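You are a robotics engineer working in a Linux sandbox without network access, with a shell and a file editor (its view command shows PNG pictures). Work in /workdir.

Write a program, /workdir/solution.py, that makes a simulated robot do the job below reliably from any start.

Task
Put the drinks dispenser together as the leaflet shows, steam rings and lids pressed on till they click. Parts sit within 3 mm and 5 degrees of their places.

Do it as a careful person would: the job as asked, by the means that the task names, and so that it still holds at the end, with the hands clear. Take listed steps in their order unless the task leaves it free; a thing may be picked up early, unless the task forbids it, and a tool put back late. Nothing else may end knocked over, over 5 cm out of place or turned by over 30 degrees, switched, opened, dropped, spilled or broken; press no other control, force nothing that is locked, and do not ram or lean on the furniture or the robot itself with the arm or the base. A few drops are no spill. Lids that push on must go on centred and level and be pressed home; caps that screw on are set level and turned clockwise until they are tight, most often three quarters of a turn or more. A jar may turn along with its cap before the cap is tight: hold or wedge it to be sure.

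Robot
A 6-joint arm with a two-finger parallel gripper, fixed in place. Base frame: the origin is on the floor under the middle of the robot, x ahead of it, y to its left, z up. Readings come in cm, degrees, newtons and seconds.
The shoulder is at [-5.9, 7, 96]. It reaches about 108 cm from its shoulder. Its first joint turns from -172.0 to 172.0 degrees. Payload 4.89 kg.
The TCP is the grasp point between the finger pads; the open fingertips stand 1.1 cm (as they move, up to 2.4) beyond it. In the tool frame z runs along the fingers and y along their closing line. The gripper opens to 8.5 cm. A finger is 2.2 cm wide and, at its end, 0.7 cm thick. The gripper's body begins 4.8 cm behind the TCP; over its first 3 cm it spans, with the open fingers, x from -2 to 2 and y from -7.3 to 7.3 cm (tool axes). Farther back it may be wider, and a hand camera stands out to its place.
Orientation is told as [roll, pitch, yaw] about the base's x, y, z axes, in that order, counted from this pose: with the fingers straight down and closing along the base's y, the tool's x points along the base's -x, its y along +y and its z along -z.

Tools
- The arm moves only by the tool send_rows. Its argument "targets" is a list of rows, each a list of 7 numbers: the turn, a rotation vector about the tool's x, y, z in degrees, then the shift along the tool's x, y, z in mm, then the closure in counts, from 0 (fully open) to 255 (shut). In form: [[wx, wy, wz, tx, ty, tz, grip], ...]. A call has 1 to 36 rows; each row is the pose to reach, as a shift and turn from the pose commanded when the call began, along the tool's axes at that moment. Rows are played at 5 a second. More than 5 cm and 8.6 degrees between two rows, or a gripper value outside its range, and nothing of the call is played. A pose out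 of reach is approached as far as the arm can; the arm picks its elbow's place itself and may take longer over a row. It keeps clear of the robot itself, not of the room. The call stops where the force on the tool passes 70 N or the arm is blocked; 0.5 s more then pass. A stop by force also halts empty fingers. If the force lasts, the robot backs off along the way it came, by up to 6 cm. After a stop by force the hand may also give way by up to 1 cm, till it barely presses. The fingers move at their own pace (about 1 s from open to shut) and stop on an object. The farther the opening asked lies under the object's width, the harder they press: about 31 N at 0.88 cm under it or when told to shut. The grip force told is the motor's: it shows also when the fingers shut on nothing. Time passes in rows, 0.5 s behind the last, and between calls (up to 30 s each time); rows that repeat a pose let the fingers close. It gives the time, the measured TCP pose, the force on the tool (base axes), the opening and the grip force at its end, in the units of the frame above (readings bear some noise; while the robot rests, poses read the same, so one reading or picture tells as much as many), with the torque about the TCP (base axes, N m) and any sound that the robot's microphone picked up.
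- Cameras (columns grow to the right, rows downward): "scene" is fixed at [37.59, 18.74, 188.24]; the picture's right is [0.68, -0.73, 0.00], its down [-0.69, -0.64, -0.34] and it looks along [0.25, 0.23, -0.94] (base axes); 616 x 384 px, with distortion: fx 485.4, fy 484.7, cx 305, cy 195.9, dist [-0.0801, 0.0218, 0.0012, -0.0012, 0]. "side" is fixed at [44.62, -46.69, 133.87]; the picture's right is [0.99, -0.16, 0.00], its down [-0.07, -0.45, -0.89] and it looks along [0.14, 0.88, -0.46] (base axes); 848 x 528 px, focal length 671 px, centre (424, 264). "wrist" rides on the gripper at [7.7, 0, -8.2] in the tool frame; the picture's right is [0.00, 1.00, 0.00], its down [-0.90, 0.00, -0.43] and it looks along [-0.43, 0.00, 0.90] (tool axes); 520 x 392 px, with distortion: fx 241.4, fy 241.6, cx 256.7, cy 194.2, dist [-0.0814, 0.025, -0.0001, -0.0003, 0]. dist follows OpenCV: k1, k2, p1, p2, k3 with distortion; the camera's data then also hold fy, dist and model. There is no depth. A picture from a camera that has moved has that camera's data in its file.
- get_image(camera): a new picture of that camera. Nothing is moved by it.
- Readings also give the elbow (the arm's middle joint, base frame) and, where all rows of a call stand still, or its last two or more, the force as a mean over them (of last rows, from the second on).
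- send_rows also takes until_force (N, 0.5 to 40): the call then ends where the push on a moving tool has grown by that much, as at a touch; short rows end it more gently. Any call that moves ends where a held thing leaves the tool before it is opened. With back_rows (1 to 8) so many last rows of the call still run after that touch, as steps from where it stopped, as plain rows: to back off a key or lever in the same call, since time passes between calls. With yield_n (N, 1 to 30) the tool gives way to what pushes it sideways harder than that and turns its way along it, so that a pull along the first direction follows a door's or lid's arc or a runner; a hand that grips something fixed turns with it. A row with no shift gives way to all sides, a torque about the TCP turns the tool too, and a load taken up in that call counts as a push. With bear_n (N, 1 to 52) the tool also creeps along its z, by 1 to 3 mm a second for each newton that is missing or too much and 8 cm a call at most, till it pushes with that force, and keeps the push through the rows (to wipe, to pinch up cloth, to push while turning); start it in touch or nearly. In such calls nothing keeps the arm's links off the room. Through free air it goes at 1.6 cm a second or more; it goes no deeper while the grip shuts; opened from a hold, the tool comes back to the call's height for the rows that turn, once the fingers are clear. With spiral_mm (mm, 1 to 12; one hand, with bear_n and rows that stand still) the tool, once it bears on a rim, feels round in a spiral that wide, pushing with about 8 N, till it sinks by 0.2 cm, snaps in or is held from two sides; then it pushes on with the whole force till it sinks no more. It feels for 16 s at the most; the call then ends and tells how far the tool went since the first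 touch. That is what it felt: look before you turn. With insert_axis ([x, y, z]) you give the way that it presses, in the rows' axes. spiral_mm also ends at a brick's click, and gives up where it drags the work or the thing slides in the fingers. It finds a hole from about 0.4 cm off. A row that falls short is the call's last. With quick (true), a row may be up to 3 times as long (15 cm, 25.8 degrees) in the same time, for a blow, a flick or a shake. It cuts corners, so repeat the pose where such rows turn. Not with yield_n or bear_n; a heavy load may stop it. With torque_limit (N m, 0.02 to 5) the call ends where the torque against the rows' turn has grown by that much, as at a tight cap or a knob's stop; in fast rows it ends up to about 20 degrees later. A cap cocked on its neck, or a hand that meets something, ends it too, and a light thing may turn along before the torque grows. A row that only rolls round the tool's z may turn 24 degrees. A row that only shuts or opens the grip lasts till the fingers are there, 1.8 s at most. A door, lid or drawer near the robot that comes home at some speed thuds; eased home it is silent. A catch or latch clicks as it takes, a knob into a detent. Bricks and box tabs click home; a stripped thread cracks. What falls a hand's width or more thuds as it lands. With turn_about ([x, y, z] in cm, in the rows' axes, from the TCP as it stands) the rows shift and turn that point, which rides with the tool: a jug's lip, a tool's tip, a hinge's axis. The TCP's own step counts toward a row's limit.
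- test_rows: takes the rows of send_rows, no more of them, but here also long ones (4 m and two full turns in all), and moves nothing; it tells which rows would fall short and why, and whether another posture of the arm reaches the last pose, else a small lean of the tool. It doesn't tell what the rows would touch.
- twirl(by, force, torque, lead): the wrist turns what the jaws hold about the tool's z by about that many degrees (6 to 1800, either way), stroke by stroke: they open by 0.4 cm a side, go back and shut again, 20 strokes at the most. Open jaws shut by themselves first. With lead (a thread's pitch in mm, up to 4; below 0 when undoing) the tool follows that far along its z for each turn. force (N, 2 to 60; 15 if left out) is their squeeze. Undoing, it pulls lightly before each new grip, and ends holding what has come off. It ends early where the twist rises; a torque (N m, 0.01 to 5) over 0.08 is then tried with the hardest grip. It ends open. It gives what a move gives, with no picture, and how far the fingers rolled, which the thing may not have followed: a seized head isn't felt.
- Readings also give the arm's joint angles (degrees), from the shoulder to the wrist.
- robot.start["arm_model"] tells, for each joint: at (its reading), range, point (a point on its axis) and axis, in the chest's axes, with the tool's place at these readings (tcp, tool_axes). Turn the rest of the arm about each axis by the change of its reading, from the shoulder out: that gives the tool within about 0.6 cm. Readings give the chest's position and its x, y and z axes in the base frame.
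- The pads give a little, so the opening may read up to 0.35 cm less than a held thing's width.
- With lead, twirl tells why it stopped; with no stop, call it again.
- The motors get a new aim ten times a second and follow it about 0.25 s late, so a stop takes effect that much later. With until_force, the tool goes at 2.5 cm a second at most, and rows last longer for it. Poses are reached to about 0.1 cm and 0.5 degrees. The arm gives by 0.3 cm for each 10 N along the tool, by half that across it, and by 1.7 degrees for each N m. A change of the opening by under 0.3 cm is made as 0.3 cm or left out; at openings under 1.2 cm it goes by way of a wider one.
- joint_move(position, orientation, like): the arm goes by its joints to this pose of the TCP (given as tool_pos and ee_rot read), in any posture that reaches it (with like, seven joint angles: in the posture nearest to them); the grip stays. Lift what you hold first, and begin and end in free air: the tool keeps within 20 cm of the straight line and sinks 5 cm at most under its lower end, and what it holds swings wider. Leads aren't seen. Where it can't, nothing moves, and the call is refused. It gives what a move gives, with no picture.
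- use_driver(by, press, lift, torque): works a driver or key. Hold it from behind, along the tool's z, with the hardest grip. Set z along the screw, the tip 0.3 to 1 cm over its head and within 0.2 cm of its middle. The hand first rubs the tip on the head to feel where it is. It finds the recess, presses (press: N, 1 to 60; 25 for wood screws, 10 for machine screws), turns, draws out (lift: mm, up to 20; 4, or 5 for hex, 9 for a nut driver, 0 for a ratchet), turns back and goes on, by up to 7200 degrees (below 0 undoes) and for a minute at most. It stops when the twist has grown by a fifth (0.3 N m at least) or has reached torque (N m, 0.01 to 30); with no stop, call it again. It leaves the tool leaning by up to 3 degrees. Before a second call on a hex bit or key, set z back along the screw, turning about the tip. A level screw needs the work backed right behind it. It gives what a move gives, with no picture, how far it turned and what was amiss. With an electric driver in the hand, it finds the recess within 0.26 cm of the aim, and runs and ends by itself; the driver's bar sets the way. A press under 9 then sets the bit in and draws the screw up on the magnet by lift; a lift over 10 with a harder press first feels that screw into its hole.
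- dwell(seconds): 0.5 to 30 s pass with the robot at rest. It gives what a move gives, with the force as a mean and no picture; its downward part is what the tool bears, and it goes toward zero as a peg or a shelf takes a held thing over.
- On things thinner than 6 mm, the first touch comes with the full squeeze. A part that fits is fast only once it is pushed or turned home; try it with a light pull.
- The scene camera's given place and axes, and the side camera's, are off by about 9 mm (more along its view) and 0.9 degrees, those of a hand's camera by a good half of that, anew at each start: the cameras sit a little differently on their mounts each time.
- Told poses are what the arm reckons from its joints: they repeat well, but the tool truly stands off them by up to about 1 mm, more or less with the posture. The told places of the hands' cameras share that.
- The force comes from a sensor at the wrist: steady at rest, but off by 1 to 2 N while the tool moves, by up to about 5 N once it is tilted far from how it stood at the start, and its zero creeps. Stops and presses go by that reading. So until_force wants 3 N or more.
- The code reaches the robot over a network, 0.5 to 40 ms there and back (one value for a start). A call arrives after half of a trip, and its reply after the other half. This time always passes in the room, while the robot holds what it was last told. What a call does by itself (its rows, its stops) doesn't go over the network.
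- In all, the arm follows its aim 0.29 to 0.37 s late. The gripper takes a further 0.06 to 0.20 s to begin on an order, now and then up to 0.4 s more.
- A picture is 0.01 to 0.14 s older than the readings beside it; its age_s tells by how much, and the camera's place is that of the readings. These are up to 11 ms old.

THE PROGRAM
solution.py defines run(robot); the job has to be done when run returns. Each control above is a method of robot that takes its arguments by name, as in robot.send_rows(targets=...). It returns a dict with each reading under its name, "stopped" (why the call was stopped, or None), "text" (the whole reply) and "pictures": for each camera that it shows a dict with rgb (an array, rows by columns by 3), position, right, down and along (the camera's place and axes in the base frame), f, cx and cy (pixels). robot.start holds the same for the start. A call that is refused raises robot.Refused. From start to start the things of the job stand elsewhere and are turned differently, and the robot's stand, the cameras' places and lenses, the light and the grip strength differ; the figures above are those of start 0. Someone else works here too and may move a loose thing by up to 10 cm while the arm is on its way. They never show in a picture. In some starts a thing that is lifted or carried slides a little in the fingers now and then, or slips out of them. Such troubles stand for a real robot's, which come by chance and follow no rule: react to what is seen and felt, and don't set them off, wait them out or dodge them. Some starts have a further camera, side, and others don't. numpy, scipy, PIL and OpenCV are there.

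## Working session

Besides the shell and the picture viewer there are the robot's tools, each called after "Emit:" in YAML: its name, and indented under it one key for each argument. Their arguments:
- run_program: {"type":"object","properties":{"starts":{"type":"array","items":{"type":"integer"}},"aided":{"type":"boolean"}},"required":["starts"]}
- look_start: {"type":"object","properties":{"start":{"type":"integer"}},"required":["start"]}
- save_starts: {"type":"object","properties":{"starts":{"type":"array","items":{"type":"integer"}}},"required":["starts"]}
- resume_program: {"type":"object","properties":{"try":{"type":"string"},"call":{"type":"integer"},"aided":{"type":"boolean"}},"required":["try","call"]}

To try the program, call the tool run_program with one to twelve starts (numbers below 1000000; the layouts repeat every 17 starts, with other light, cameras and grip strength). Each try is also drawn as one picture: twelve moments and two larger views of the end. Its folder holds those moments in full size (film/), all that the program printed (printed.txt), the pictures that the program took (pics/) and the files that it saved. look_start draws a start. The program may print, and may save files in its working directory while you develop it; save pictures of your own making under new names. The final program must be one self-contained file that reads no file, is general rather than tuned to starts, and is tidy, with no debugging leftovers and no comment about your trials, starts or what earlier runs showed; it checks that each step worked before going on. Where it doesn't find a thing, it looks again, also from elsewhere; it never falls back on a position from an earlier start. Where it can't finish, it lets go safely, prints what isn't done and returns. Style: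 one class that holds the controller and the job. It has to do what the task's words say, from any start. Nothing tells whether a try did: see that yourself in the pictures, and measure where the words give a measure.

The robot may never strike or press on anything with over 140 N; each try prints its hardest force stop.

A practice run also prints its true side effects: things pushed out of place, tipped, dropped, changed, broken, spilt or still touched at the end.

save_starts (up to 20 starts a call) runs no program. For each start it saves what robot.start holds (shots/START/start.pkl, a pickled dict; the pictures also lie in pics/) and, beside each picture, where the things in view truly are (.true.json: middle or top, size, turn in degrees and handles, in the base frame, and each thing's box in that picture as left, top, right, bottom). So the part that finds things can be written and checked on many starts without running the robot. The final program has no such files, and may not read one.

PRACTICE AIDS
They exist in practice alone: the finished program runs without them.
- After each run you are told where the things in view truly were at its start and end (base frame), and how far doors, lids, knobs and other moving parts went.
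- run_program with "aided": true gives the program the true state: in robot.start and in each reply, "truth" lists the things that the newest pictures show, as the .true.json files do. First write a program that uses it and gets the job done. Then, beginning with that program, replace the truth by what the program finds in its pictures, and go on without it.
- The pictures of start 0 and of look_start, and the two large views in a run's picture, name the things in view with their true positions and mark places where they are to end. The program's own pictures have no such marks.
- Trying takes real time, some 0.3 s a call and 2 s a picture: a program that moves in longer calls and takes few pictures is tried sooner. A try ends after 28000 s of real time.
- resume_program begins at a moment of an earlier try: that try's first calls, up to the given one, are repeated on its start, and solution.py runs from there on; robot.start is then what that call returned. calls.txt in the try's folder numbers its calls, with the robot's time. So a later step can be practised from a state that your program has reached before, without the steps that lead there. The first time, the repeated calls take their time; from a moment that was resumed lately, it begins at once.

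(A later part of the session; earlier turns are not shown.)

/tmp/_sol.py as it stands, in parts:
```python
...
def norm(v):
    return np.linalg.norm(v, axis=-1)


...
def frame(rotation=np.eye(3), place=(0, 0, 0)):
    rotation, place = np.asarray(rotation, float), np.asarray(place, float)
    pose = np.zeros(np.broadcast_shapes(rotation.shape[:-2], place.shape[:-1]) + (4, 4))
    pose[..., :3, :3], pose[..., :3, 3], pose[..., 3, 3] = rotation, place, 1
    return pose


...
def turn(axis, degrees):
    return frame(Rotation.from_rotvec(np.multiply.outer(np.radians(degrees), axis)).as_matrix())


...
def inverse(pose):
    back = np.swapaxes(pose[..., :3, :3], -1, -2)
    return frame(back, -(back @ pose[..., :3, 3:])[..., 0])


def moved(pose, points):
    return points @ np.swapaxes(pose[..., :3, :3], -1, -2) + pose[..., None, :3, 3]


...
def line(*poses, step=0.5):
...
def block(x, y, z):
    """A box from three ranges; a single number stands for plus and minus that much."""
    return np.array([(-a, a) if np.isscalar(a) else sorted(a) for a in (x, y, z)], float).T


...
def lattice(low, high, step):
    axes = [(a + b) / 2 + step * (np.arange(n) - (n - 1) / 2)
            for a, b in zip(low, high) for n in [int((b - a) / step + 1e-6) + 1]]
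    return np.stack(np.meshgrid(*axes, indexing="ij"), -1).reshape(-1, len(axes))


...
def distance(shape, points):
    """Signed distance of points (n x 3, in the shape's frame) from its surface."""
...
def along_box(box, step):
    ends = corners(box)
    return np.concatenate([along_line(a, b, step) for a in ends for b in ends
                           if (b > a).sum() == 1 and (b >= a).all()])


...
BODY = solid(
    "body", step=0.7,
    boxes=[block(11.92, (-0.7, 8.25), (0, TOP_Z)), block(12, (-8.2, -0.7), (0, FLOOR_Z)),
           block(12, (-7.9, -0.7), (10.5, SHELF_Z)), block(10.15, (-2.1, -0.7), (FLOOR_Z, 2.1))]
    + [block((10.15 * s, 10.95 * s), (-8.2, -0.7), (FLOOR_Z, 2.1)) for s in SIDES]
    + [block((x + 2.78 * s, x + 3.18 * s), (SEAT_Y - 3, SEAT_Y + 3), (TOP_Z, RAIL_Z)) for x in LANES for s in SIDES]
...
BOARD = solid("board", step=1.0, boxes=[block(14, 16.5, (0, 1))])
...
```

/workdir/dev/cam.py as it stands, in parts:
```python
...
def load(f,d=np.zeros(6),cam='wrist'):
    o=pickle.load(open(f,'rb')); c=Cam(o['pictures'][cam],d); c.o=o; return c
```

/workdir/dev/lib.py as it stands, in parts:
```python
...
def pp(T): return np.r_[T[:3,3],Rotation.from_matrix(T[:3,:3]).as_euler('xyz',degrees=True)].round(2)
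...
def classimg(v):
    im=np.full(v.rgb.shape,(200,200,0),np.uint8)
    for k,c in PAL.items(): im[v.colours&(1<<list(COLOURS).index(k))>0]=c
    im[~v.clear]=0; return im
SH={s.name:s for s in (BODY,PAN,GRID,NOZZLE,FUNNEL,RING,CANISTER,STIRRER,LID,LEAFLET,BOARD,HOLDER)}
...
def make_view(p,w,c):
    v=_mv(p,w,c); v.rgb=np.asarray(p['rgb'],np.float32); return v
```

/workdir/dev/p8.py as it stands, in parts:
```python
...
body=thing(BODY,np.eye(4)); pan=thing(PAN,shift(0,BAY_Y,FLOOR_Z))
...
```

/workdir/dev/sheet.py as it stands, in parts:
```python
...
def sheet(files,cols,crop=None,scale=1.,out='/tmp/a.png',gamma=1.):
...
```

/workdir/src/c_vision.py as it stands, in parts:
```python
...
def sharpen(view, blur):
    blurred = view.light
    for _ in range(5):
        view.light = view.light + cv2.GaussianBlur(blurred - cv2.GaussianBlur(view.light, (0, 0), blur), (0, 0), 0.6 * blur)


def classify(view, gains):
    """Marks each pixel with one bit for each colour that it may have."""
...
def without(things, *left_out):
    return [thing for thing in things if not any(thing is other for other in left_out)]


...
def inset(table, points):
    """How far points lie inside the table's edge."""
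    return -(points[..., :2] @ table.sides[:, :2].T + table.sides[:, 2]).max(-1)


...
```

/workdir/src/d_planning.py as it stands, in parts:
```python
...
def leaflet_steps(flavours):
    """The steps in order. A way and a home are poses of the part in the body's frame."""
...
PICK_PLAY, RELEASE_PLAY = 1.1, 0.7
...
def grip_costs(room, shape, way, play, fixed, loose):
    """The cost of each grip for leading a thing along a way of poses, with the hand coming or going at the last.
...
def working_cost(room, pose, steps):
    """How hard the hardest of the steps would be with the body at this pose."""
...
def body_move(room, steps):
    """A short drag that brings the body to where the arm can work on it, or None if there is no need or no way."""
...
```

```bash
cd /workdir; cat dev/trace.py dev/l.py dev/lib.py dev/sheet.py dev/ed.py dev/p1.py dev/build.py
```

```text
# ---- development tracing
import resource, json, os, pickle, time, traceback
np.set_printoptions(precision=2, suppress=True, linewidth=200)
CFG = json.load(open('/workdir/dev/cfg.json'))
_S = SimpleNamespace(calls=0, pics=0, job=None, truth=[], n=0, t0=time.time(), notes=[])
_SH = {s.name: s for s in (BODY, PAN, GRID, NOZZLE, FUNNEL, RING, CANISTER, STIRRER, LID, LEAFLET, BOARD, HOLDER)}
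def log(*a):
    with open('log.txt', 'a') as f: print(f"{_S.job.reply['t']:6.1f} c{_S.calls}", *a, file=f)
def pp(T): return np.r_[T[:3, 3], Rotation.from_matrix(T[:3, :3]).as_euler('xyz', degrees=True)].round(2)
def nm(t): return t.shape.name.split()[-1]
def err(t):
    c = [np.array(x['centre']) - middle(t) for x in _S.truth if nm(t) in x['name']]
    c = min(c, key=norm, default=None)
    return '' if c is None or norm(c) > 2.5 else f'true{c}'
def show(tag, views, things):
    os.makedirs('dbg', exist_ok=True)
    for view in views[:2]:
        _S.n += 1; im = cv2.resize(np.uint8(255 * (view.source[0]['rgb'][:, :, ::-1] / 255) ** .75), None, fx=2, fy=2, interpolation=cv2.INTER_CUBIC)
        for t, c in zip(things, [(255, 0, 255), (0, 255, 255), (0, 255, 0)]):
            e = outline(t.shape, moved(inverse(t.pose), view.pose[None, :3, 3])[0]); P = moved(t.pose, e[:, 0]); u = project(view, P)
            k = pick(view.clear, u) & ~hidden(view, P, [t] + [o for o in _S.job.covers() if o.shape is not t.shape or norm(middle(o) - middle(t)) > 2])
            for p in 2 * u[k] + .5: cv2.circle(im, tuple((p * 16).astype(int).tolist()), 14, c, -1, cv2.LINE_AA, 4)
        cv2.imwrite(f'dbg/{_S.n:03}_{tag}.jpg', im)
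    return f'#{_S.n}'
def keep(tag, views, things, **more):
    if CFG.get('keep') and len(views) == 1:
        with open('views.pkl', 'ab') as f: pickle.dump(dict(tag=tag, n=_S.n, views=[v.source for v in views], correction=_S.job.correction, gains=_S.job.gains, blur=_S.job.blur, things=[(t.shape.name, t.colour, t.pose) for t in things], room=[(t.shape.name, t.colour, t.pose) for t in _S.job.things], truth=_S.truth, **more), f)
class Spy:
    def __init__(s, robot): s.r, s.start, s.Refused = robot, robot.start, robot.Refused
    def get_image(s, **k):
        _S.calls += 1; r = s.r.get_image(**k); _S.truth = r.get('truth', []); _S.truth = _S.truth.get('things', []) if isinstance(_S.truth, dict) else _S.truth; return r
    def send_rows(s, **k):
        _S.calls += 1
        try: r = s.r.send_rows(**k)
        except s.Refused as e: log('REFUSED', e); raise
        extra = [l for l in r['text'].split('\n') if l.split(':')[0] not in ('t', 'tool_pos', 'ee_rot', 'ft_force', 'moment', 'gripper_width', 'gripper_force', 'joint angles', 'elbow', 'chest position', 'chest axes', 'truth', "joints allow a turn about the tool's z of") and l.strip()]
        if extra and (r['stopped'] or any(w in ' '.join(extra) for w in ('heard', 'reach')) or 'bear_n' in k): log('   >', {a: b for a, b in k.items() if a in ('until_force', 'bear_n')}, ' | '.join(extra).replace('the force on the tool changed by as much as was asked', 'touch').split('; the commanded')[0][:330], np.array(r['ft_force']))
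        return r
def wrap(name):
    def deco(f):
        old = getattr(Assembler, name); setattr(Assembler, name, lambda self, *a, **k: f(self, partial(old, self), *a, **k))
    return deco
_make_view = make_view
def make_view(p, w, c):
    v = _make_view(p, w, c); v.source = (p, w); return v
@wrap('refit')
def _(j, old, t, views):
    r = old(t, views)
    if not getattr(_S, 'quiet', 0):
        log(' refit', nm(t), f'v{len(views)} m{r.match:.2f} e{r.evidence:.1f} g{judge(put(r, r.pose), views, j.covers(t), by_colour=False).match:.2f}', 'flat' if r.flat else f'tilt{tilt(r):.0f}', middle(r) - middle(t), err(r), show('refit_' + nm(t), views, [r]) if (len(views) == 1 or r.match < .5) and not getattr(_S, 'all', 0) else ''); keep('refit', views, [r])
    return r
@wrap('locate')
def _(j, old, t):
    _S.part = t; r = old(t); log(' located', nm(t), f'm{t.match:.2f}', middle(t), f'tilt{tilt(t):.0f}', err(t)); return r
@wrap('refit_body')
def _(j, old, views):
    a = j.room.body.pose; r = old(views); log(' body', len(views), pp(inverse(a) @ r.pose)[[0, 1, 2, 5]], f'm{r.match:.2f} e{r.evidence:.1f}'); return r
@wrap('sight_hold')
def _(j, old):
    t = j.held; a = t.in_hand; v = old(); m = put(t, t.in_hand); m0 = put(t, a)
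    log(' hold', nm(t), f'm{judge(put(t, t.pose), v, [], by_colour=False).match:.2f} w{j.width}', middle(m) - middle(m0), np.degrees(untwist(t.in_hand @ inverse(a))[3:]), err(t), err(put(t, j.pose @ a)).replace('true', 'was'), err(j.room.body).replace('true', 'body'), show('hold_' + nm(t), v, [t, j.room.body])); keep('hold', v, [t, j.room.body], tool=j.pose, before=a); return v
@wrap('steady')
def _(j, old):
    a = untwist(inverse(j.aim) @ j.pose); old(); b = untwist(inverse(j.aim) @ j.pose)
    if CFG.get('verbose') or norm(b[:3]) > .08: log(f' steady {norm(a[:3]):.2f}/{np.degrees(norm(a[3:])):.2f} -> {norm(b[:3]):.2f}/{np.degrees(norm(b[3:])):.2f}')
@wrap('can_follow')
def _(j, old, way):
    r = old(way)
    if not r: P = np.concatenate([line(*way, step=1.0), backing(way[-1])]); log(' cannot follow', awkwardness(j.room, P).max(), [(nm(t), round(float(c), 2)) for t in without(j.things, j.held) if (c := clearance(j.room, P, j.width, [t]).min()) < 0])
    return r
@wrap('feel')
def _(j, old, *p, **k):
    r = old(*p, **k)
    if r > .15: log(f' feel short {r:.2f}', p[-1][:3, 3] - j.pose[:3, 3])
    return r
@wrap('lead_in')
def _(j, old, step, way):
    r = old(step, way); log(' lead_in', r, 'tool-way', (j.pose[:3, 3] - way[-1][:3, 3]) @ j.room.body.pose[:3, :3]); return r
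@wrap('seat_offset')
def _(j, old, *a):
    r = old(*a); log(' seat', pp(r)[[0, 1, 5]]); return r
@wrap('grasp')
def _(j, old, t, m):
    T = t.pose @ m.grip; log('grasp', nm(t), t.colour, f"final={getattr(m, 'final', 0)} cost{getattr(m, 'cost', 0):.1f} w{m.width} lean{angle_between(T[:3, 2], -Z):.0f} phi{angle_between(m.grip[:3, 2], -Z):.0f} st{stretch(posture(T, j.room.shoulder)):.0f}"); old(t, m); log(' width', j.width)
@wrap('is_home')
def _(j, old, t, step):
    r = old(t, step); o = inverse(j.room.body.pose @ step.home) @ t.pose
    if norm(o[:3, 3]) < 3 and not np.allclose(o, getattr(_S, 'o', 0)): log(' home?', r, pp(o))
    _S.o = o; return r
def pack(j, steps):
    T = j.things; f = lambda t: dict(shape=t.shape.name, colour=t.colour, pose=t.pose, flat=getattr(t, 'flat', False), match=getattr(t, 'match', 0), step=next((i for i, s in enumerate(steps) if s is getattr(t, 'step', None)), None), seated=any(t is s for s in j.seated), fast=True)
    return dict(fixed=[f(t) for t in j.room.fixed], loose=[f(t) for t in j.room.loose], table=j.room.table, correction=j.correction, gains=j.gains, blur=j.blur, flavours=j.flavours, opening=j.opening, calls=_S.calls, shoulder=j.room.shoulder, scene={k: v for k, v in j.robot.start['pictures']['scene'].items() if k != 'rgb'})
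_steps = leaflet_steps
def leaflet_steps(f):
    _S.steps = _steps(f); j = _S.job
    for t in j.things:
        if isinstance(getattr(t, 'step', None), int): t.step = _S.steps[t.step]
    return _S.steps
@wrap('take_stock')
def _(j, old):
    if CFG.get('resume'):
        d = pickle.load(open(CFG['resume'], 'rb')); g = lambda x: SimpleNamespace(**{**x, 'shape': _SH[x['shape']], 'pose': twist(untwist(x['pose']))})
        j.room.fixed, j.room.loose, j.room.table = [g(x) for x in d['fixed']], [g(x) for x in d['loose']], d['table']; j.room.body = j.room.fixed[0]; j.room.table.boards = [t for t in j.room.fixed if t.shape is BOARD]
        j.seated = [t for t in j.room.fixed if t.seated]; j.correction, j.gains, j.flavours, j.opening, _S.calls = d['correction'], d['gains'], d['flavours'], d['opening'], d['calls']; j.blur = d['blur']; return True
    r = old(); log('stock', r, pp(j.correction), *[f'{nm(t)}:{getattr(t, "match", 0):.2f}' + (f't{tilt(t):.0f}' if tilt(t) > 3 else '') for t in j.things]); return r
@wrap('bring_body_in_reach')
def _(j, old, steps):
    if j.seated: return True
    r = old(steps); log('body in reach', r); return r
@wrap('work_on')
def _(j, old, step):
    i = next(i for i, s in enumerate(_S.steps) if s is step)
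    if i >= CFG.get('stop', 20): raise KeyboardInterrupt
    if not os.path.exists(f'state{i}.pkl'): pickle.dump(pack(j, _S.steps), open(f'state{i}.pkl', 'wb'))
    log(f'== step {i} {step.shape.name} real{time.time() - _S.t0:.0f}'); _S.tries = getattr(_S, 'tries', 0) + 1
    try: r = old(step)
    except RuntimeError as e:
        log('!!', e); _S.notes.append(f'{i}:{e}')
        if len(_S.notes) > CFG.get('errors', 99): raise KeyboardInterrupt
        raise
    return r
@wrap('press_on')
def _(j, old, t):
    r = old(t); log(' press', r); return r
@wrap('follow_neighbours')
def _(j, old, t, views):
    a = [(o, middle(o), o.match) for o in j.room.loose]; _S.quiet = True; old(t, views); _S.quiet = False
    for o, p, m in a:
        if norm(middle(o) - p) > .5 or (o.match == 0) > (m == 0): log(' neighbour', nm(o), middle(o) - p, f'm{o.match:.2f}', err(o))
@wrap('look_over')
def _(j, old):
    _S.quiet = False; _S.all = True; n = len(j.seated); old(); _S.all = False; log('look_over', n, len(j.seated))
_run = run
def run(robot):
    spy = Spy(robot)
    if CFG.get('resume'):
        d = pickle.load(open(CFG['resume'], 'rb')); spy.start = dict(robot.start); spy.start['arm_model'] = dict(point=[d['shoulder'] - robot.start['chest position']]); spy.start['pictures'] = dict(scene=d['scene'])
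    init = Assembler.__init__
    def start(self, r): _S.job = self; init(self, r)
    Assembler.__init__ = start
    try: _run(spy)
    except KeyboardInterrupt: print('ABORT')
    except Exception: print(traceback.format_exc()[-900:])
    print(f"t{_S.job.reply['t']:.0f} real{time.time() - _S.t0:.0f} cpu{time.process_time():.0f} rss{resource.getrusage(0).ru_maxrss // 1024}", '; '.join(_S.notes)[:500])
import sys,re,glob
# l.py RUN from_call to_call [regex to keep]
rows=open(glob.glob(f'/workdir/runs/{sys.argv[1]}/log.txt')[0]).read().split('\n')
for x in rows:
    m=re.match(r'\s*([\d.]+) c(\d+) (.*)',x)
    if not m or not int(sys.argv[2])<=int(m[2])<=int(sys.argv[3]): continue
    t=m[3].strip()
    if len(sys.argv)>4:
        if not re.search(sys.argv[4],t): continue
    elif re.match(r'steady|seat|width|body \d+ .* m0\.[5-9]',t): continue
    t=re.sub(r'\s+',' ',t).replace('[ ','[').replace(' ]',']'); t=re.sub(r'(?<![\d])0\.(?=\d)','.',t); t=re.sub(r' real\d+| was\[.*?\]| body\[.*?\]|final=','',t).replace("'until_force': ",'u').replace('stopped in ','')
    print(m[2],t[:170])
import build,pickle,glob,json,time,sys
open('/tmp/_sol.py','w').write(build.source())
exec(compile(build.source(),'/tmp/_sol.py','exec'))
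from sheet import sheet
np.set_printoptions(precision=2,suppress=True,linewidth=170)
def data(n): return pickle.load(open(glob.glob(f'/workdir/runs/01[01]_start{n}/data.pkl')[0],'rb'))
def truth(n): return json.load(open(f'/workdir/shots/{n}/pics/000_scene.true.json'))['things']
def thing(shape,pose,colour=None): return SimpleNamespace(shape=shape,pose=pose,colour=colour)
def draw(view,things,others=[],size=None,gamma=.75,margin=12,scale=1):
    pts=[]
    for t in things:
        e=outline(t.shape,moved(inverse(t.pose),view.pose[None,:3,3])[0]); P=moved(t.pose,e[:,0]); u=project(view,P)
        k=pick(view.clear,u)&~hidden(view,P,things+others); pts.append(u[k])
    u=np.concatenate(pts+[np.zeros((0,2))]); im=view.rgb[:,:,::-1].astype(np.uint8).copy()
    if size and len(u):
        lo,hi=u.min(0),u.max(0); ce=(lo+hi)/2; s=size/((hi-lo).max()+margin); A=np.array([[s,0,size/2-s*ce[0]],[0,s,size/2-s*ce[1]]]); wh=(size,size)
    elif size: return np.zeros((size,size,3),np.uint8)
    else: A=np.array([[scale,0,0],[0,scale,0.]]); wh=(int(520*scale),int(392*scale))
    im=cv2.warpAffine(im,A,wh,flags=cv2.INTER_CUBIC); im=(255*(im/255.)**gamma).astype(np.uint8)
    for p in u@A[:,:2].T+A[:,2]: cv2.circle(im,tuple((p*16).astype(int).tolist()),13,(255,0,255),-1,cv2.LINE_AA,4)
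    return im
def pp(T): return np.r_[T[:3,3],Rotation.from_matrix(T[:3,:3]).as_euler('xyz',degrees=True)].round(2)
PAL=dict(table=(150,220,220),board=(60,120,150),grey=(90,90,90),white=(255,255,255),blue=(255,80,0),brown=(140,0,140),red=(0,0,255),orange=(0,150,255),green=(0,200,0))
def classimg(v):
    im=np.full(v.rgb.shape,(200,200,0),np.uint8)
    for k,c in PAL.items(): im[v.colours&(1<<list(COLOURS).index(k))>0]=c
    im[~v.clear]=0; return im
SH={s.name:s for s in (BODY,PAN,GRID,NOZZLE,FUNNEL,RING,CANISTER,STIRRER,LID,LEAFLET,BOARD,HOLDER)}
def kept(run):
    out=[]; f=open(glob.glob(f'/workdir/runs/{run}*/views.pkl')[0],'rb')
    while True:
        try: d=pickle.load(f)
        except EOFError: return out
        d=SimpleNamespace(**d); d.things=[thing(SH[a],p,c) for a,c,p in d.things]; d.room=[thing(SH[a],p,c) for a,c,p in d.room]; out.append(d)
def vw(d):
    V=[make_view(p,w,d.correction) for p,w in d.views]
    for v in V: classify(v,d.gains); sharpen(v,d.blur)
    return V
def oth(d,t): return [o for o in d.room if o.shape is not BOARD and (o.shape is not t.shape or norm(middle(o)-middle(t))>2)]
_mv=make_view
def make_view(p,w,c):
    v=_mv(p,w,c); v.rgb=np.asarray(p['rgb'],np.float32); return v
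import sys,cv2,numpy as np,os
def sheet(files,cols,crop=None,scale=1.,out='/tmp/a.png',gamma=1.):
    s=[]
    for f in files:
        i=cv2.imread(f) if isinstance(f,str) else f
        if crop: i=i[crop[1]:crop[3],crop[0]:crop[2]]
        i=cv2.resize(i,None,fx=scale,fy=scale,interpolation=cv2.INTER_CUBIC if scale>1 else cv2.INTER_AREA)
        if gamma!=1: i=(255*(i/255.)**gamma).astype(np.uint8)
        if isinstance(f,str): cv2.putText(i,os.path.basename(f)[:-4],(3,14),0,.5,(0,255,255),1)
        s.append(i)
    H=max(i.shape[0] for i in s);W=max(i.shape[1] for i in s)
    s=[cv2.copyMakeBorder(i,0,H-i.shape[0],0,W-i.shape[1],cv2.BORDER_CONSTANT) for i in s]
    while len(s)%cols: s.append(s[0]*0)
    cv2.imwrite(out,np.vstack([np.hstack(s[i:i+cols]) for i in range(0,len(s),cols)]))
import glob
def P(run,c):
    d=glob.glob(f'/workdir/runs/{run}')[0]
    f=sorted(glob.glob(d+'/pics/*wrist.png'),key=lambda p:int(p.split('/')[-1].split('_')[0]))
    n=sum('get_image' in x for x in open(d+'/calls.txt').read().split('\n')[:c]); return f[n-1+(f[0].endswith('000_wrist.png'))]
def D(run,n): return cv2.resize(cv2.imread(glob.glob(f'/workdir/runs/{run}/dbg/{n:03}_*')[0]),(780,588),interpolation=cv2.INTER_AREA)
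class Ed:
    def __init__(s,p): s.p='/workdir/'+p; s.s=open(s.p).read()
    def __enter__(s): return s
    def __exit__(s,t,*a):
        if t is None: open(s.p,'w').write(s.s)
    def R(s,a,b):
        assert a in s.s,a
        s.s=s.s.replace(a,b)
    def B(s,a,b,new):
        i=s.s.index(a); j=s.s.index(b,i+1); s.s=s.s[:i]+new+s.s[j:]
from t11 import *
import os
def W(n):
    f=f'known/room{n}.pkl'; K=known_of(n)
    if not os.path.exists(f): pickle.dump(SimpleNamespace(table=find_table(prep(n),K[0]),shoulder=np.array([6,0,96.])),open(f,'wb'))
    R=pickle.load(open(f,'rb')); R.body=K[0]; R.fixed=[t for t in K if t.shape in (BODY,LEAFLET,BOARD)]; R.loose=without(K,*R.fixed); R.table.boards=[t for t in K if t.shape is BOARD]
    for t in K:
        if t.shape is GRID: t.pose=[x for x in true_things(n) if x.shape is GRID][0].pose
    g=[t for t in K if t.shape is GRID][0]; b=min([t for t in K if t.shape is BOARD],key=lambda t:norm(middle(t)-middle(g))); b.pose=g.pose@shift(0,-.2,-1)
    H=[thing(HOLDER,b.pose@shift(p),'board') for p in HOLDER_PLACES]; R.fixed+=H; K+=H
    return R,K
def tp(R,T):
    q=posture(T,R.shoulder); return f'l{angle_between(T[:3,2],-Z):.0f}'+(f's{stretch(q):.0f}' if stretch(q)>78 else '')
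def do(R,part,way):
    out=''
    for k in range(6):
        m=choose_move(R,part,way); fx,lo=without(R.fixed,part),without(R.loose,part)
        if m is None:
            a=grip_costs(R,part.shape,rising(part.pose),PICK_PLAY,fx,lo).min()
            return out+'FAIL'+('pick' if not np.isfinite(a) else '')
        if m.blockers: out+='['+m.blockers[0].shape.name[:4]+do(R,m.blockers[0],None)+']'; continue
        load=moved(inverse(m.grip),some(part.shape.rim,120))
        r=route(R,rising(part.pose)[0]@m.grip,m.way[0]@m.grip,m.width,fx+lo,load)
        out+=f'{m.cost:.0f}'+(f"({tp(R,part.pose@m.grip)}>{tp(R,m.way[-1]@m.grip)})" if m.cost>6 else '')+('' if r else 'NOROUTE')+('' if m.final else f'P{norm(m.way[-1][:2,3]-(6,0)):.0f};')
        part.pose=m.way[-1]
        if m.final or way is None: return out
    return out+'LOOP'
if __name__=='__main__':
  for n in map(int,sys.argv[1:]):
    R,K=W(n); body=K[0]; t00=time.time(); S=leaflet_steps(FLAVOURS); out=f'work{working_cost(R,body.pose,[S[i] for i in (0,1,11,13)]):.0f}'
    m=body_move(R,S)
    if m:
        for b in m.blockers: out+='['+b.shape.name[:4]+do(R,b,None)+']'
        out+=f' BODY{pp(inverse(body.pose)@m.way[-1])[[0,1,5]]}{tp(R,body.pose@m.grip)}'; body.pose=m.way[-1]
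    for st in S:
        cands=[t for t in R.loose if t.shape is st.shape and t.colour==st.colour]
        if not cands: out+=f' {st.shape.name}:NONE'; continue
        part=cands[0]; o=do(R,part,body.pose@st.way); out+=f' {st.shape.name.split()[-1][:3]}:'+o if len(o)>1 or o>'3' else ''
        R.loose=without(R.loose,part)
        if st.shape is GRID: out+=f'push{grip_costs(R,GRID_PUSH,body.pose@st.home@frame(place=[(0,0,0),(0,-3,0)]),0,R.fixed,R.loose).min():.0f}'
        part.pose=body.pose@st.home; R.fixed.append(part)
    print(n,f'{time.time()-t00:.0f}s',out,flush=True)
import glob,sys
def source(): return ''.join(open(f).read() for f in sorted(glob.glob('/workdir/src/*.py')))
if __name__=='__main__':
    extra=''.join(open(f).read() for f in sys.argv[1:])
    open('/workdir/solution.py','w').write(source()+extra)
```

```bash
cd /workdir; python dev/l.py 023_start15 0 200 | cut -c1-260 | head -80
```

```text
38 stock True [.08 -.22 -1.33 .19 -.14 -.45] body:.54 leaflet:.92t60 board:.00 board:.00 holder:.78 holder:.71 holder:.82 canister:.66 canister:.68 canister:.67 lid:.72 lid:
38 body in reach True
38 == step 0 drip pan
42 refit pan v2 m.67 e11.7 g.67 flat [.03 .04 -0.] true[.01 .01 .03]
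42 located pan m.67 [92.49 40.89 75.67] tilt0 true[.01 .01 .03]
42 !! no grip on the part
46 == step 0 drip pan
50 refit pan v2 m.67 e11.6 g.67 flat [-.01 -.01 -0.] true[.02 .02 .03]
50 located pan m.67 [92.48 40.88 75.67] tilt0 true[.02 .02 .03]
50 !! no grip on the part
54 == step 0 drip pan
58 refit pan v2 m.67 e11.7 g.67 flat [-.01 0. -0.] true[.02 .02 .03]
58 located pan m.67 [92.48 40.88 75.67] tilt0 true[.02 .02 .03]
58 !! no grip on the part
62 == step 0 drip pan
66 refit pan v2 m.67 e11.5 g.67 flat [.02 .01 -0.] true[.01 .01 .03]
66 located pan m.67 [92.49 40.89 75.67] tilt0 true[.01 .01 .03]
66 !! no grip on the part
70 == step 0 drip pan
74 refit pan v2 m.67 e11.6 g.67 flat [-0. -.02 -0.] true[.01 .03 .03]
74 located pan m.67 [92.49 40.87 75.67] tilt0 true[.01 .03 .03]
74 !! no grip on the part
78 == step 0 drip pan
82 refit pan v2 m.68 e11.8 g.68 flat [-.01 .01 -0.] true[.02 .02 .03]
82 located pan m.68 [92.48 40.88 75.67] tilt0 true[.02 .02 .03]
82 !! no grip on the part
86 == step 0 drip pan
90 refit pan v2 m.68 e11.9 g.68 flat [.01 .01 -0.] true[.01 .01 .03]
90 located pan m.68 [92.49 40.89 75.67] tilt0 true[.01 .01 .03]
90 !! no grip on the part
94 == step 0 drip pan
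98 refit pan v2 m.67 e11.6 g.67 flat [0. 0. -0.] true[.01 0. .03]
98 located pan m.67 [92.49 40.9 75.67] tilt0 true[.01 0. .03]
98 !! no grip on the part
102 == step 0 drip pan
106 refit pan v2 m.68 e11.8 g.68 flat [-0. -.01 -0.] true[.01 .01 .03]
106 located pan m.68 [92.49 40.89 75.67] tilt0 true[.01 .01 .03]
106 !! no grip on the part
110 == step 0 drip pan
114 refit pan v2 m.67 e11.5 g.67 flat [.01 0. -0.] true[0. .01 .03]
114 located pan m.67 [92.5 40.89 75.67] tilt0 true[0. .01 .03]
114 !! no grip on the part
118 == step 0 drip pan
122 refit pan v2 m.66 e11.4 g.66 flat [-0. -.01 -0.] true[0. .03 .03]
122 located pan m.66 [92.5 40.87 75.67] tilt0 true[0. .03 .03]
122 !! no grip on the part
126 == step 0 drip pan
130 refit pan v2 m.66 e11.4 g.66 flat [-0. .01 -0.] true[0. .02 .03]
130 located pan m.66 [92.5 40.88 75.67] tilt0 true[0. .02 .03]
130 !! no grip on the part
134 == step 0 drip pan
138 refit pan v2 m.68 e11.9 g.68 flat [0. -0. -0.] true[0. .02 .03]
138 located pan m.68 [92.5 40.88 75.67] tilt0 true[0. .02 .03]
138 !! no grip on the part
```

```bash
cd /workdir/dev; cat >> lib.py <<'EOF'
def state(run,i):
    d=pickle.load(open(glob.glob(f'/workdir/runs/{run}/state{i}.pkl')[0],'rb')); g=lambda x: SimpleNamespace(**{**x,'shape':SH[x['shape']]})
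    R=SimpleNamespace(fixed=[g(x) for x in d['fixed']],loose=[g(x) for x in d['loose']],table=d['table'],shoulder=d['shoulder']); R.body=R.fixed[0]; R.table.boards=[t for t in R.fixed if t.shape is BOARD]; R.flavours=d['flavours']
    return R
def topmap(R,extra=[],out='/tmp/a.png',sc=6):
    im=np.full((int(170*sc),int(150*sc),3),255,np.uint8); f=lambda p: np.int32(np.stack([(p[...,0]+20)*sc,(125-p[...,1])*sc],-1))
    g=lattice((-20,-45,0),(130,125,0),1); k=inset(R.table,g)>0
    for p in f(g[k]): cv2.circle(im,tuple(p.tolist()),4,(200,235,245),-1)
    for r in (40,60,80,100): cv2.circle(im,tuple(f(R.shoulder).tolist()),r*sc,(180,180,180),1)
    for t,c in [(t,(0,0,0)) for t in R.fixed]+[(t,(255,0,0)) for t in R.loose]+[(t,(0,0,255)) for t in extra]:
        for p in f(moved(t.pose,t.shape.edges[:,0])): cv2.circle(im,tuple(p.tolist()),1,c,-1)
    cv2.imwrite(out,im)
EOF
cat > q1.py <<'EOF'
from lib import *
R=state('023_start15',0); S=leaflet_steps(R.flavours); print(R.shoulder,pp(R.body.pose))
for i in (0,1,11,13): print(i,working_cost(R,R.body.pose,[S[i]]))
t=time.time(); m=body_move(R,S); print(m and pp(m.way[-1]),time.time()-t)
print('body grip here',grip_costs(R,BODY,np.array([R.body.pose]*2),PICK_PLAY,without(R.fixed,R.body),[]).ravel())
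topmap(R)
EOF
python q1.py
```

```text
[ 6.01 -0.01 96.  ] [ 69.59  61.08  73.97  -0.09  -0.03 152.9 ]
0 inf
1 inf
11 0.18583484656091767
13 7.017646422023707e-06
None 5.720824241638184
body grip here [1.21 0.53  inf 0.77  inf 1.3   inf 0.72  inf 0.08  inf 0.33  inf 0.84]
```

View /tmp/a.png

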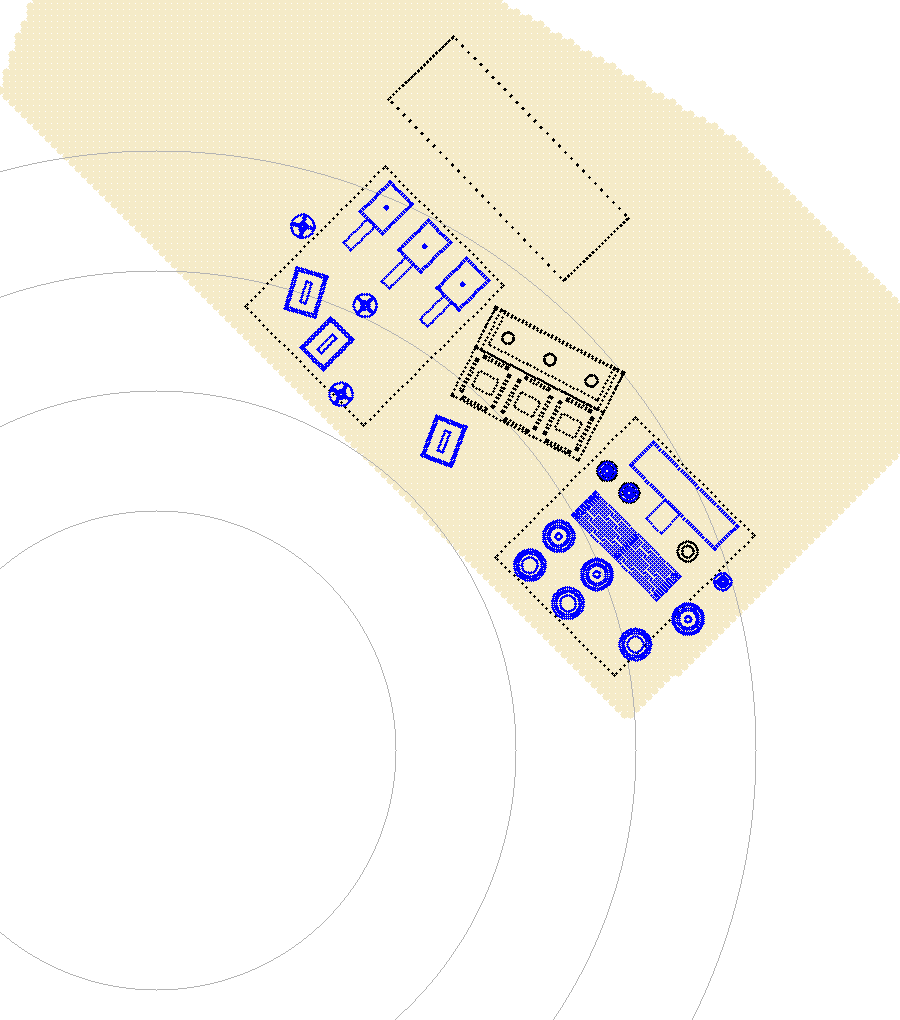

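```bash
cd /workdir/dev; cat > q1.py <<'EOF'
from lib import *
R=state('023_start15',0); S=leaflet_steps(R.flavours); room=R
body, fixed = room.body, without(room.fixed, room.body)
hardest = [S[i] for i in (0, 1, 11, 13)]
moves = np.array([(*place, yaw) for place in lattice((-27, -27, 0), (27, 27, 0), 3) for yaw in range(-30, 31, 10)])
poses = frame(place=moves[:, :3]) @ body.pose @ turn(Z, moves[:, 3])
reach = norm(moved(poses, np.array([(0, -13, 0), (0, 4, 0)]))[..., :2] - room.shoulder[:2])
foot = along_box(block(12, 8.3, (0.7, 0.7)), 2)[:, 0]
n=0
for i in np.argsort(np.maximum(abs(reach - 66) - 10, 0).sum(1) + 0.2 * norm(moves * (1, 1, 1, 0.2))):
    pose=poses[i]
    swept = moved(line(body.pose, pose, step=3), foot)
    gap = np.min([distance(t.shape, moved(inverse(t.pose), swept.reshape(-1, 3))) for t in fixed], 0).reshape(len(swept), -1)
    if gap.min() < min(0.8, gap[0].min() - 0.1) or inset(room.table, swept[-1]).min() < 3: continue
    n+=1
    if n>25: break
    print(moves[i],reach[i],[round(working_cost(R,pose,[s]),1) for s in hardest], inset(room.table, swept[-1]).min().round(1), gap[0].min().round(2))
EOF
python q1.py
```

```text
[-12. -12.   0. -20.] [84.21 67.21] [np.float64(inf), np.float64(6.2), np.float64(0.0), np.float64(0.0)] 3.7 1.83
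[-9. -9.  0. 20.] [85.91 72.39] [np.float64(inf), np.float64(3.5), np.float64(0.0), np.float64(0.0)] 3.3 1.83
[-12.  -9.   0. -20.] [86.3  69.31] [np.float64(inf), np.float64(inf), np.float64(0.0), np.float64(0.0)] 5.9 1.83
[ -9. -12.   0. -20.] [86.41 69.41] [np.float64(inf), np.float64(inf), np.float64(0.0), np.float64(0.0)] 5.9 1.83
[-9. -9.  0. 10.] [87.02 71.98] [np.float64(inf), np.float64(3.5), np.float64(0.0), np.float64(0.0)] 4.2 1.83
[-9. -9.  0.  0.] [87.83 71.68] [np.float64(inf), np.float64(4.3), np.float64(0.0), np.float64(0.0)] 5.4 1.83
[ -9.  -9.   0. -10.] [88.3 71.5] [np.float64(inf), np.float64(inf), np.float64(0.0), np.float64(0.0)] 6.9 1.83
[ -9.  -9.   0. -30.] [88.25 71.52] [np.float64(inf), np.float64(6.5), np.float64(0.0), np.float64(0.0)] 6.2 1.83
[ -9.  -9.   0. -20.] [88.45 71.45] [np.float64(inf), np.float64(inf), np.float64(0.0), np.float64(0.0)] 8.0 1.83
[-6. -6.  0. 30.] [88.74 77.13] [np.float64(inf), np.float64(3.7), np.float64(0.2), np.float64(0.0)] 7.1 1.83
[-6. -6.  0. 20.] [90.14 76.63] [np.float64(inf), np.float64(3.5), np.float64(0.0), np.float64(0.0)] 7.6 1.83
[ -9.  -6.   0. -20.] [90.54 73.55] [np.float64(inf), np.float64(inf), np.float64(0.0), np.float64(0.0)] 10.1 1.83
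[ -6.  -9.   0. -20.] [90.64 73.65] [np.float64(inf), np.float64(inf), np.float64(0.0), np.float64(0.0)] 10.1 1.83
[-6. -6.  0. 10.] [91.26 76.22] [np.float64(inf), np.float64(3.5), np.float64(0.0), np.float64(0.0)] 8.4 1.83
[-6. -6.  0.  0.] [92.07 75.92] [np.float64(inf), np.float64(5.1), np.float64(0.0), np.float64(0.0)] 9.6 1.83
[ -6.  -6.   0. -10.] [92.55 75.74] [np.float64(inf), np.float64(inf), np.float64(0.0), np.float64(0.0)] 11.2 1.83
[ -6.  -6.   0. -20.] [92.69 75.69] [np.float64(inf), np.float64(inf), np.float64(0.0), np.float64(0.0)] 12.2 1.83
[ -6.  -6.   0. -30.] [92.49 75.76] [np.float64(inf), np.float64(inf), np.float64(0.0), np.float64(0.0)] 10.5 1.83
[ -6.  -3.   0. -20.] [94.78 77.8 ] [np.float64(inf), np.float64(inf), np.float64(0.0), np.float64(0.0)] 14.4 1.83
[ -3.  -6.   0. -20.] [94.88 77.88] [np.float64(inf), np.float64(inf), np.float64(0.0), np.float64(0.0)] 14.4 1.83
[-3. -3.  0. 30.] [92.96 81.37] [np.float64(inf), np.float64(3.7), np.float64(0.2), np.float64(0.0)] 11.3 1.83
[-3. -3.  0. 20.] [94.38 80.87] [np.float64(inf), np.float64(3.5), np.float64(0.2), np.float64(0.0)] 11.8 1.83
[-3. -3.  0. 10.] [95.5  80.46] [np.float64(inf), np.float64(4.3), np.float64(0.2), np.float64(0.0)] 12.7 1.83
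[-3. -3.  0.  0.] [96.31 80.16] [np.float64(inf), np.float64(inf), np.float64(0.1), np.float64(0.0)] 13.9 1.83
[ -3.  -3.   0. -10.] [96.79 79.98] [np.float64(inf), np.float64(inf), np.float64(0.0), np.float64(0.0)] 15.4 1.83
```

```bash
cd /workdir; ls runs/023_start13/ runs/023_start13/pics | head -40; head -c 700 runs/023_start13/pics/003_wrist.json; head -3 runs/023_start13/log.txt | cut -c1-900; grep -n "stirrer" runs/023_start13/log.txt | head -20 | cut -c1-200; python -c "
import json
for t in json.load(open('shots/13/pics/000_scene.true.json'))['things']: print(t['name'],t['centre'])"
```

```text
runs/023_start13/:
calls.txt
dbg
film
film.png
log.txt
pics
printed.txt
solution.py
state0.pkl
state1.pkl
state10.pkl
state11.pkl
state12.pkl
state13.pkl
state14.pkl
state2.pkl
state3.pkl
state4.pkl
state5.pkl
state6.pkl
state7.pkl
state8.pkl
state9.pkl
views.pkl

runs/023_start13/pics:
000_scene.json
000_scene.png
000_side.json
000_side.png
000_wrist.json
000_wrist.png
002_wrist.json
002_wrist.png
004_wrist.json
004_wrist.png
007_wrist.json
007_wrist.png
009_wrist.json
  49.1 c38 stock True [-0.07 -0.11 -0.14  0.29  0.18 -0.23] body:0.76 leaflet:0.49t57 board:0.00 board:0.00 holder:0.79 holder:0.83 holder:0.79 canister:0.69 canister:0.66 canister:0.62 lid:0.71 lid:0.71t13 lid:0.68 ring:0.79 ring:0.76 ring:0.76t18 nozzle:0.81 nozzle:0.80 nozzle:0.72 pan:0.71 grid:0.66 funnel:0.80 funnel:0.79 funnel:0.75 stirrer:0.38 stirrer:0.39t66 stirrer:0.32
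  49.1 c38 body in reach True
  49.1 c38 == step 0 drip pan real170
1:  49.1 c38 stock True [-0.07 -0.11 -0.14  0.29  0.18 -0.23] body:0.76 leaflet:0.49t57 board:0.00 board:0.00 holder:0.79 holder:0.83 holder:0.79 canister:0.69 canister:0.66 canister:0.62 lid:0.71 lid
208: 683.9 c367 == step 14 stirrer real1013
209: 694.2 c372  neighbour stirrer [0. 0. 0.] m0.00 
210: 694.2 c372  refit stirrer v2 m0.25 e0.1 g0.25 flat [-0.04 -0.05  0.  ]  #52
211: 709.1 c380  refit stirrer v6 m0.29 e1.4 g0.29 flat [-0.01  0.03 -0.  ]  #54
214: 742.9 c384 == step 14 stirrer real1108
215: 751.8 c390  refit stirrer v3 m0.32 e1.7 g0.32 tilt14 [ 0.06 -0.39  0.01]  #56
216: 751.8 c390  located stirrer m0.32 [79.18 82.15 76.72] tilt14 
219: 768.5 c394 == step 14 stirrer real1145
220: 777.4 c400  refit stirrer v3 m0.30 e1.3 g0.30 tilt15 [-0.13 -0.09  0.14]  #58
221: 777.4 c400  located stirrer m0.30 [79.05 82.06 76.86] tilt15 
224: 794.9 c404 == step 14 stirrer real1184
225: 803.8 c410  refit stirrer v3 m0.32 e1.7 g0.32 tilt16 [ 0.05  0.   -0.05]  #60
226: 803.8 c410  located stirrer m0.32 [79.1  82.06 76.81] tilt16 
229: 821.8 c414 == step 14 stirrer real1220
230: 830.6 c420  refit stirrer v3 m0.32 e1.8 g0.32 tilt16 [-0.07 -0.03 -0.01]  #62
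231: 830.6 c420  located stirrer m0.32 [79.03 82.03 76.8 ] tilt16 
234: 850.5 c424 == step 14 stirrer real1261
235: 859.5 c430  refit stirrer v3 m0.33 e2.0 g0.33 tilt16 [ 0.03  0.06 -0.08]  #64
236: 859.5 c430  located stirrer m0.33 [79.06 82.1  76.72] tilt16 
drinks dispenser body [66.1, 49.5, 81.9]
drip pan [92.5, 33.8, 75.7]
drip grid [84.3, 27.0, 75.5]
red nozzle [83.1, 43.1, 76.6]
mixing funnel [73.1, 28.6, 76.7]
orange canister [55.2, 68.6, 78.3]
powder stirrer [29.2, 80.0, 76.8]
red nozzle [90.8, 9.8, 75.6]
mixing funnel [79.5, 22.2, 76.7]
cocoa canister [48.8, 75.0, 78.3]
powder stirrer [40.9, 67.0, 77.8]
red nozzle [87.0, 6.3, 75.6]
mixing funnel [103.2, 23.5, 75.7]
tea canister [42.4, 81.3, 78.3]
powder stirrer [44.6, 61.0, 77.8]
steam ring [68.3, 23.8, 75.7]head: cannot open 'runs/023_start13/pics/003_wrist.json' for reading: No such file or directory
```

```bash
cd /workdir/dev; cat ../runs/023_start13/pics/002_wrist.json | head -c 600; echo; cat >> lib.py <<'EOF'
def pics(run,first,count,i=0):
    d=glob.glob(f'/workdir/runs/{run}')[0]; s=pickle.load(open(d+f'/state{i}.pkl','rb')); out=[]
    for f in sorted(glob.glob(d+'/pics/*wrist.png'),key=lambda p:int(p.split('/')[-1].split('_')[0]))[1+first:1+first+count]:
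        p=json.load(open(f[:-3]+'json')); p['rgb']=cv2.imread(f)[:,:,::-1]; v=make_view(p,8.5,s['correction']); classify(v,s['gains']); sharpen(v,s['blur']); out.append(v)
    return out
EOF
cat > q2.py <<'EOF'
from lib import *
V=pics('023_start13',0,12); print(pickle.load(open('../runs/023_start13/state0.pkl','rb'))['gains'])
sheet([x for i in (4,5,6) for x in (V[i].rgb[:,:,::-1].astype(np.uint8).copy(),classimg(V[i]))],2)
EOF
python q2.py
```

```text
{"position": [60.21, -1.79, 115.05], "right": [0.0353, 0.9994, 0.0013], "down": [0.9009, -0.0324, 0.4329], "along": [0.4326, -0.0141, -0.9014], "f": 241.4, "cx": 256.7, "cy": 194.2, "fy": 241.6, "dist": [-0.0814, 0.025, -0.0001, -0.0003, 0], "model": "radial", "age_s": 0.046}
[3.25 3.51 4.15]
```

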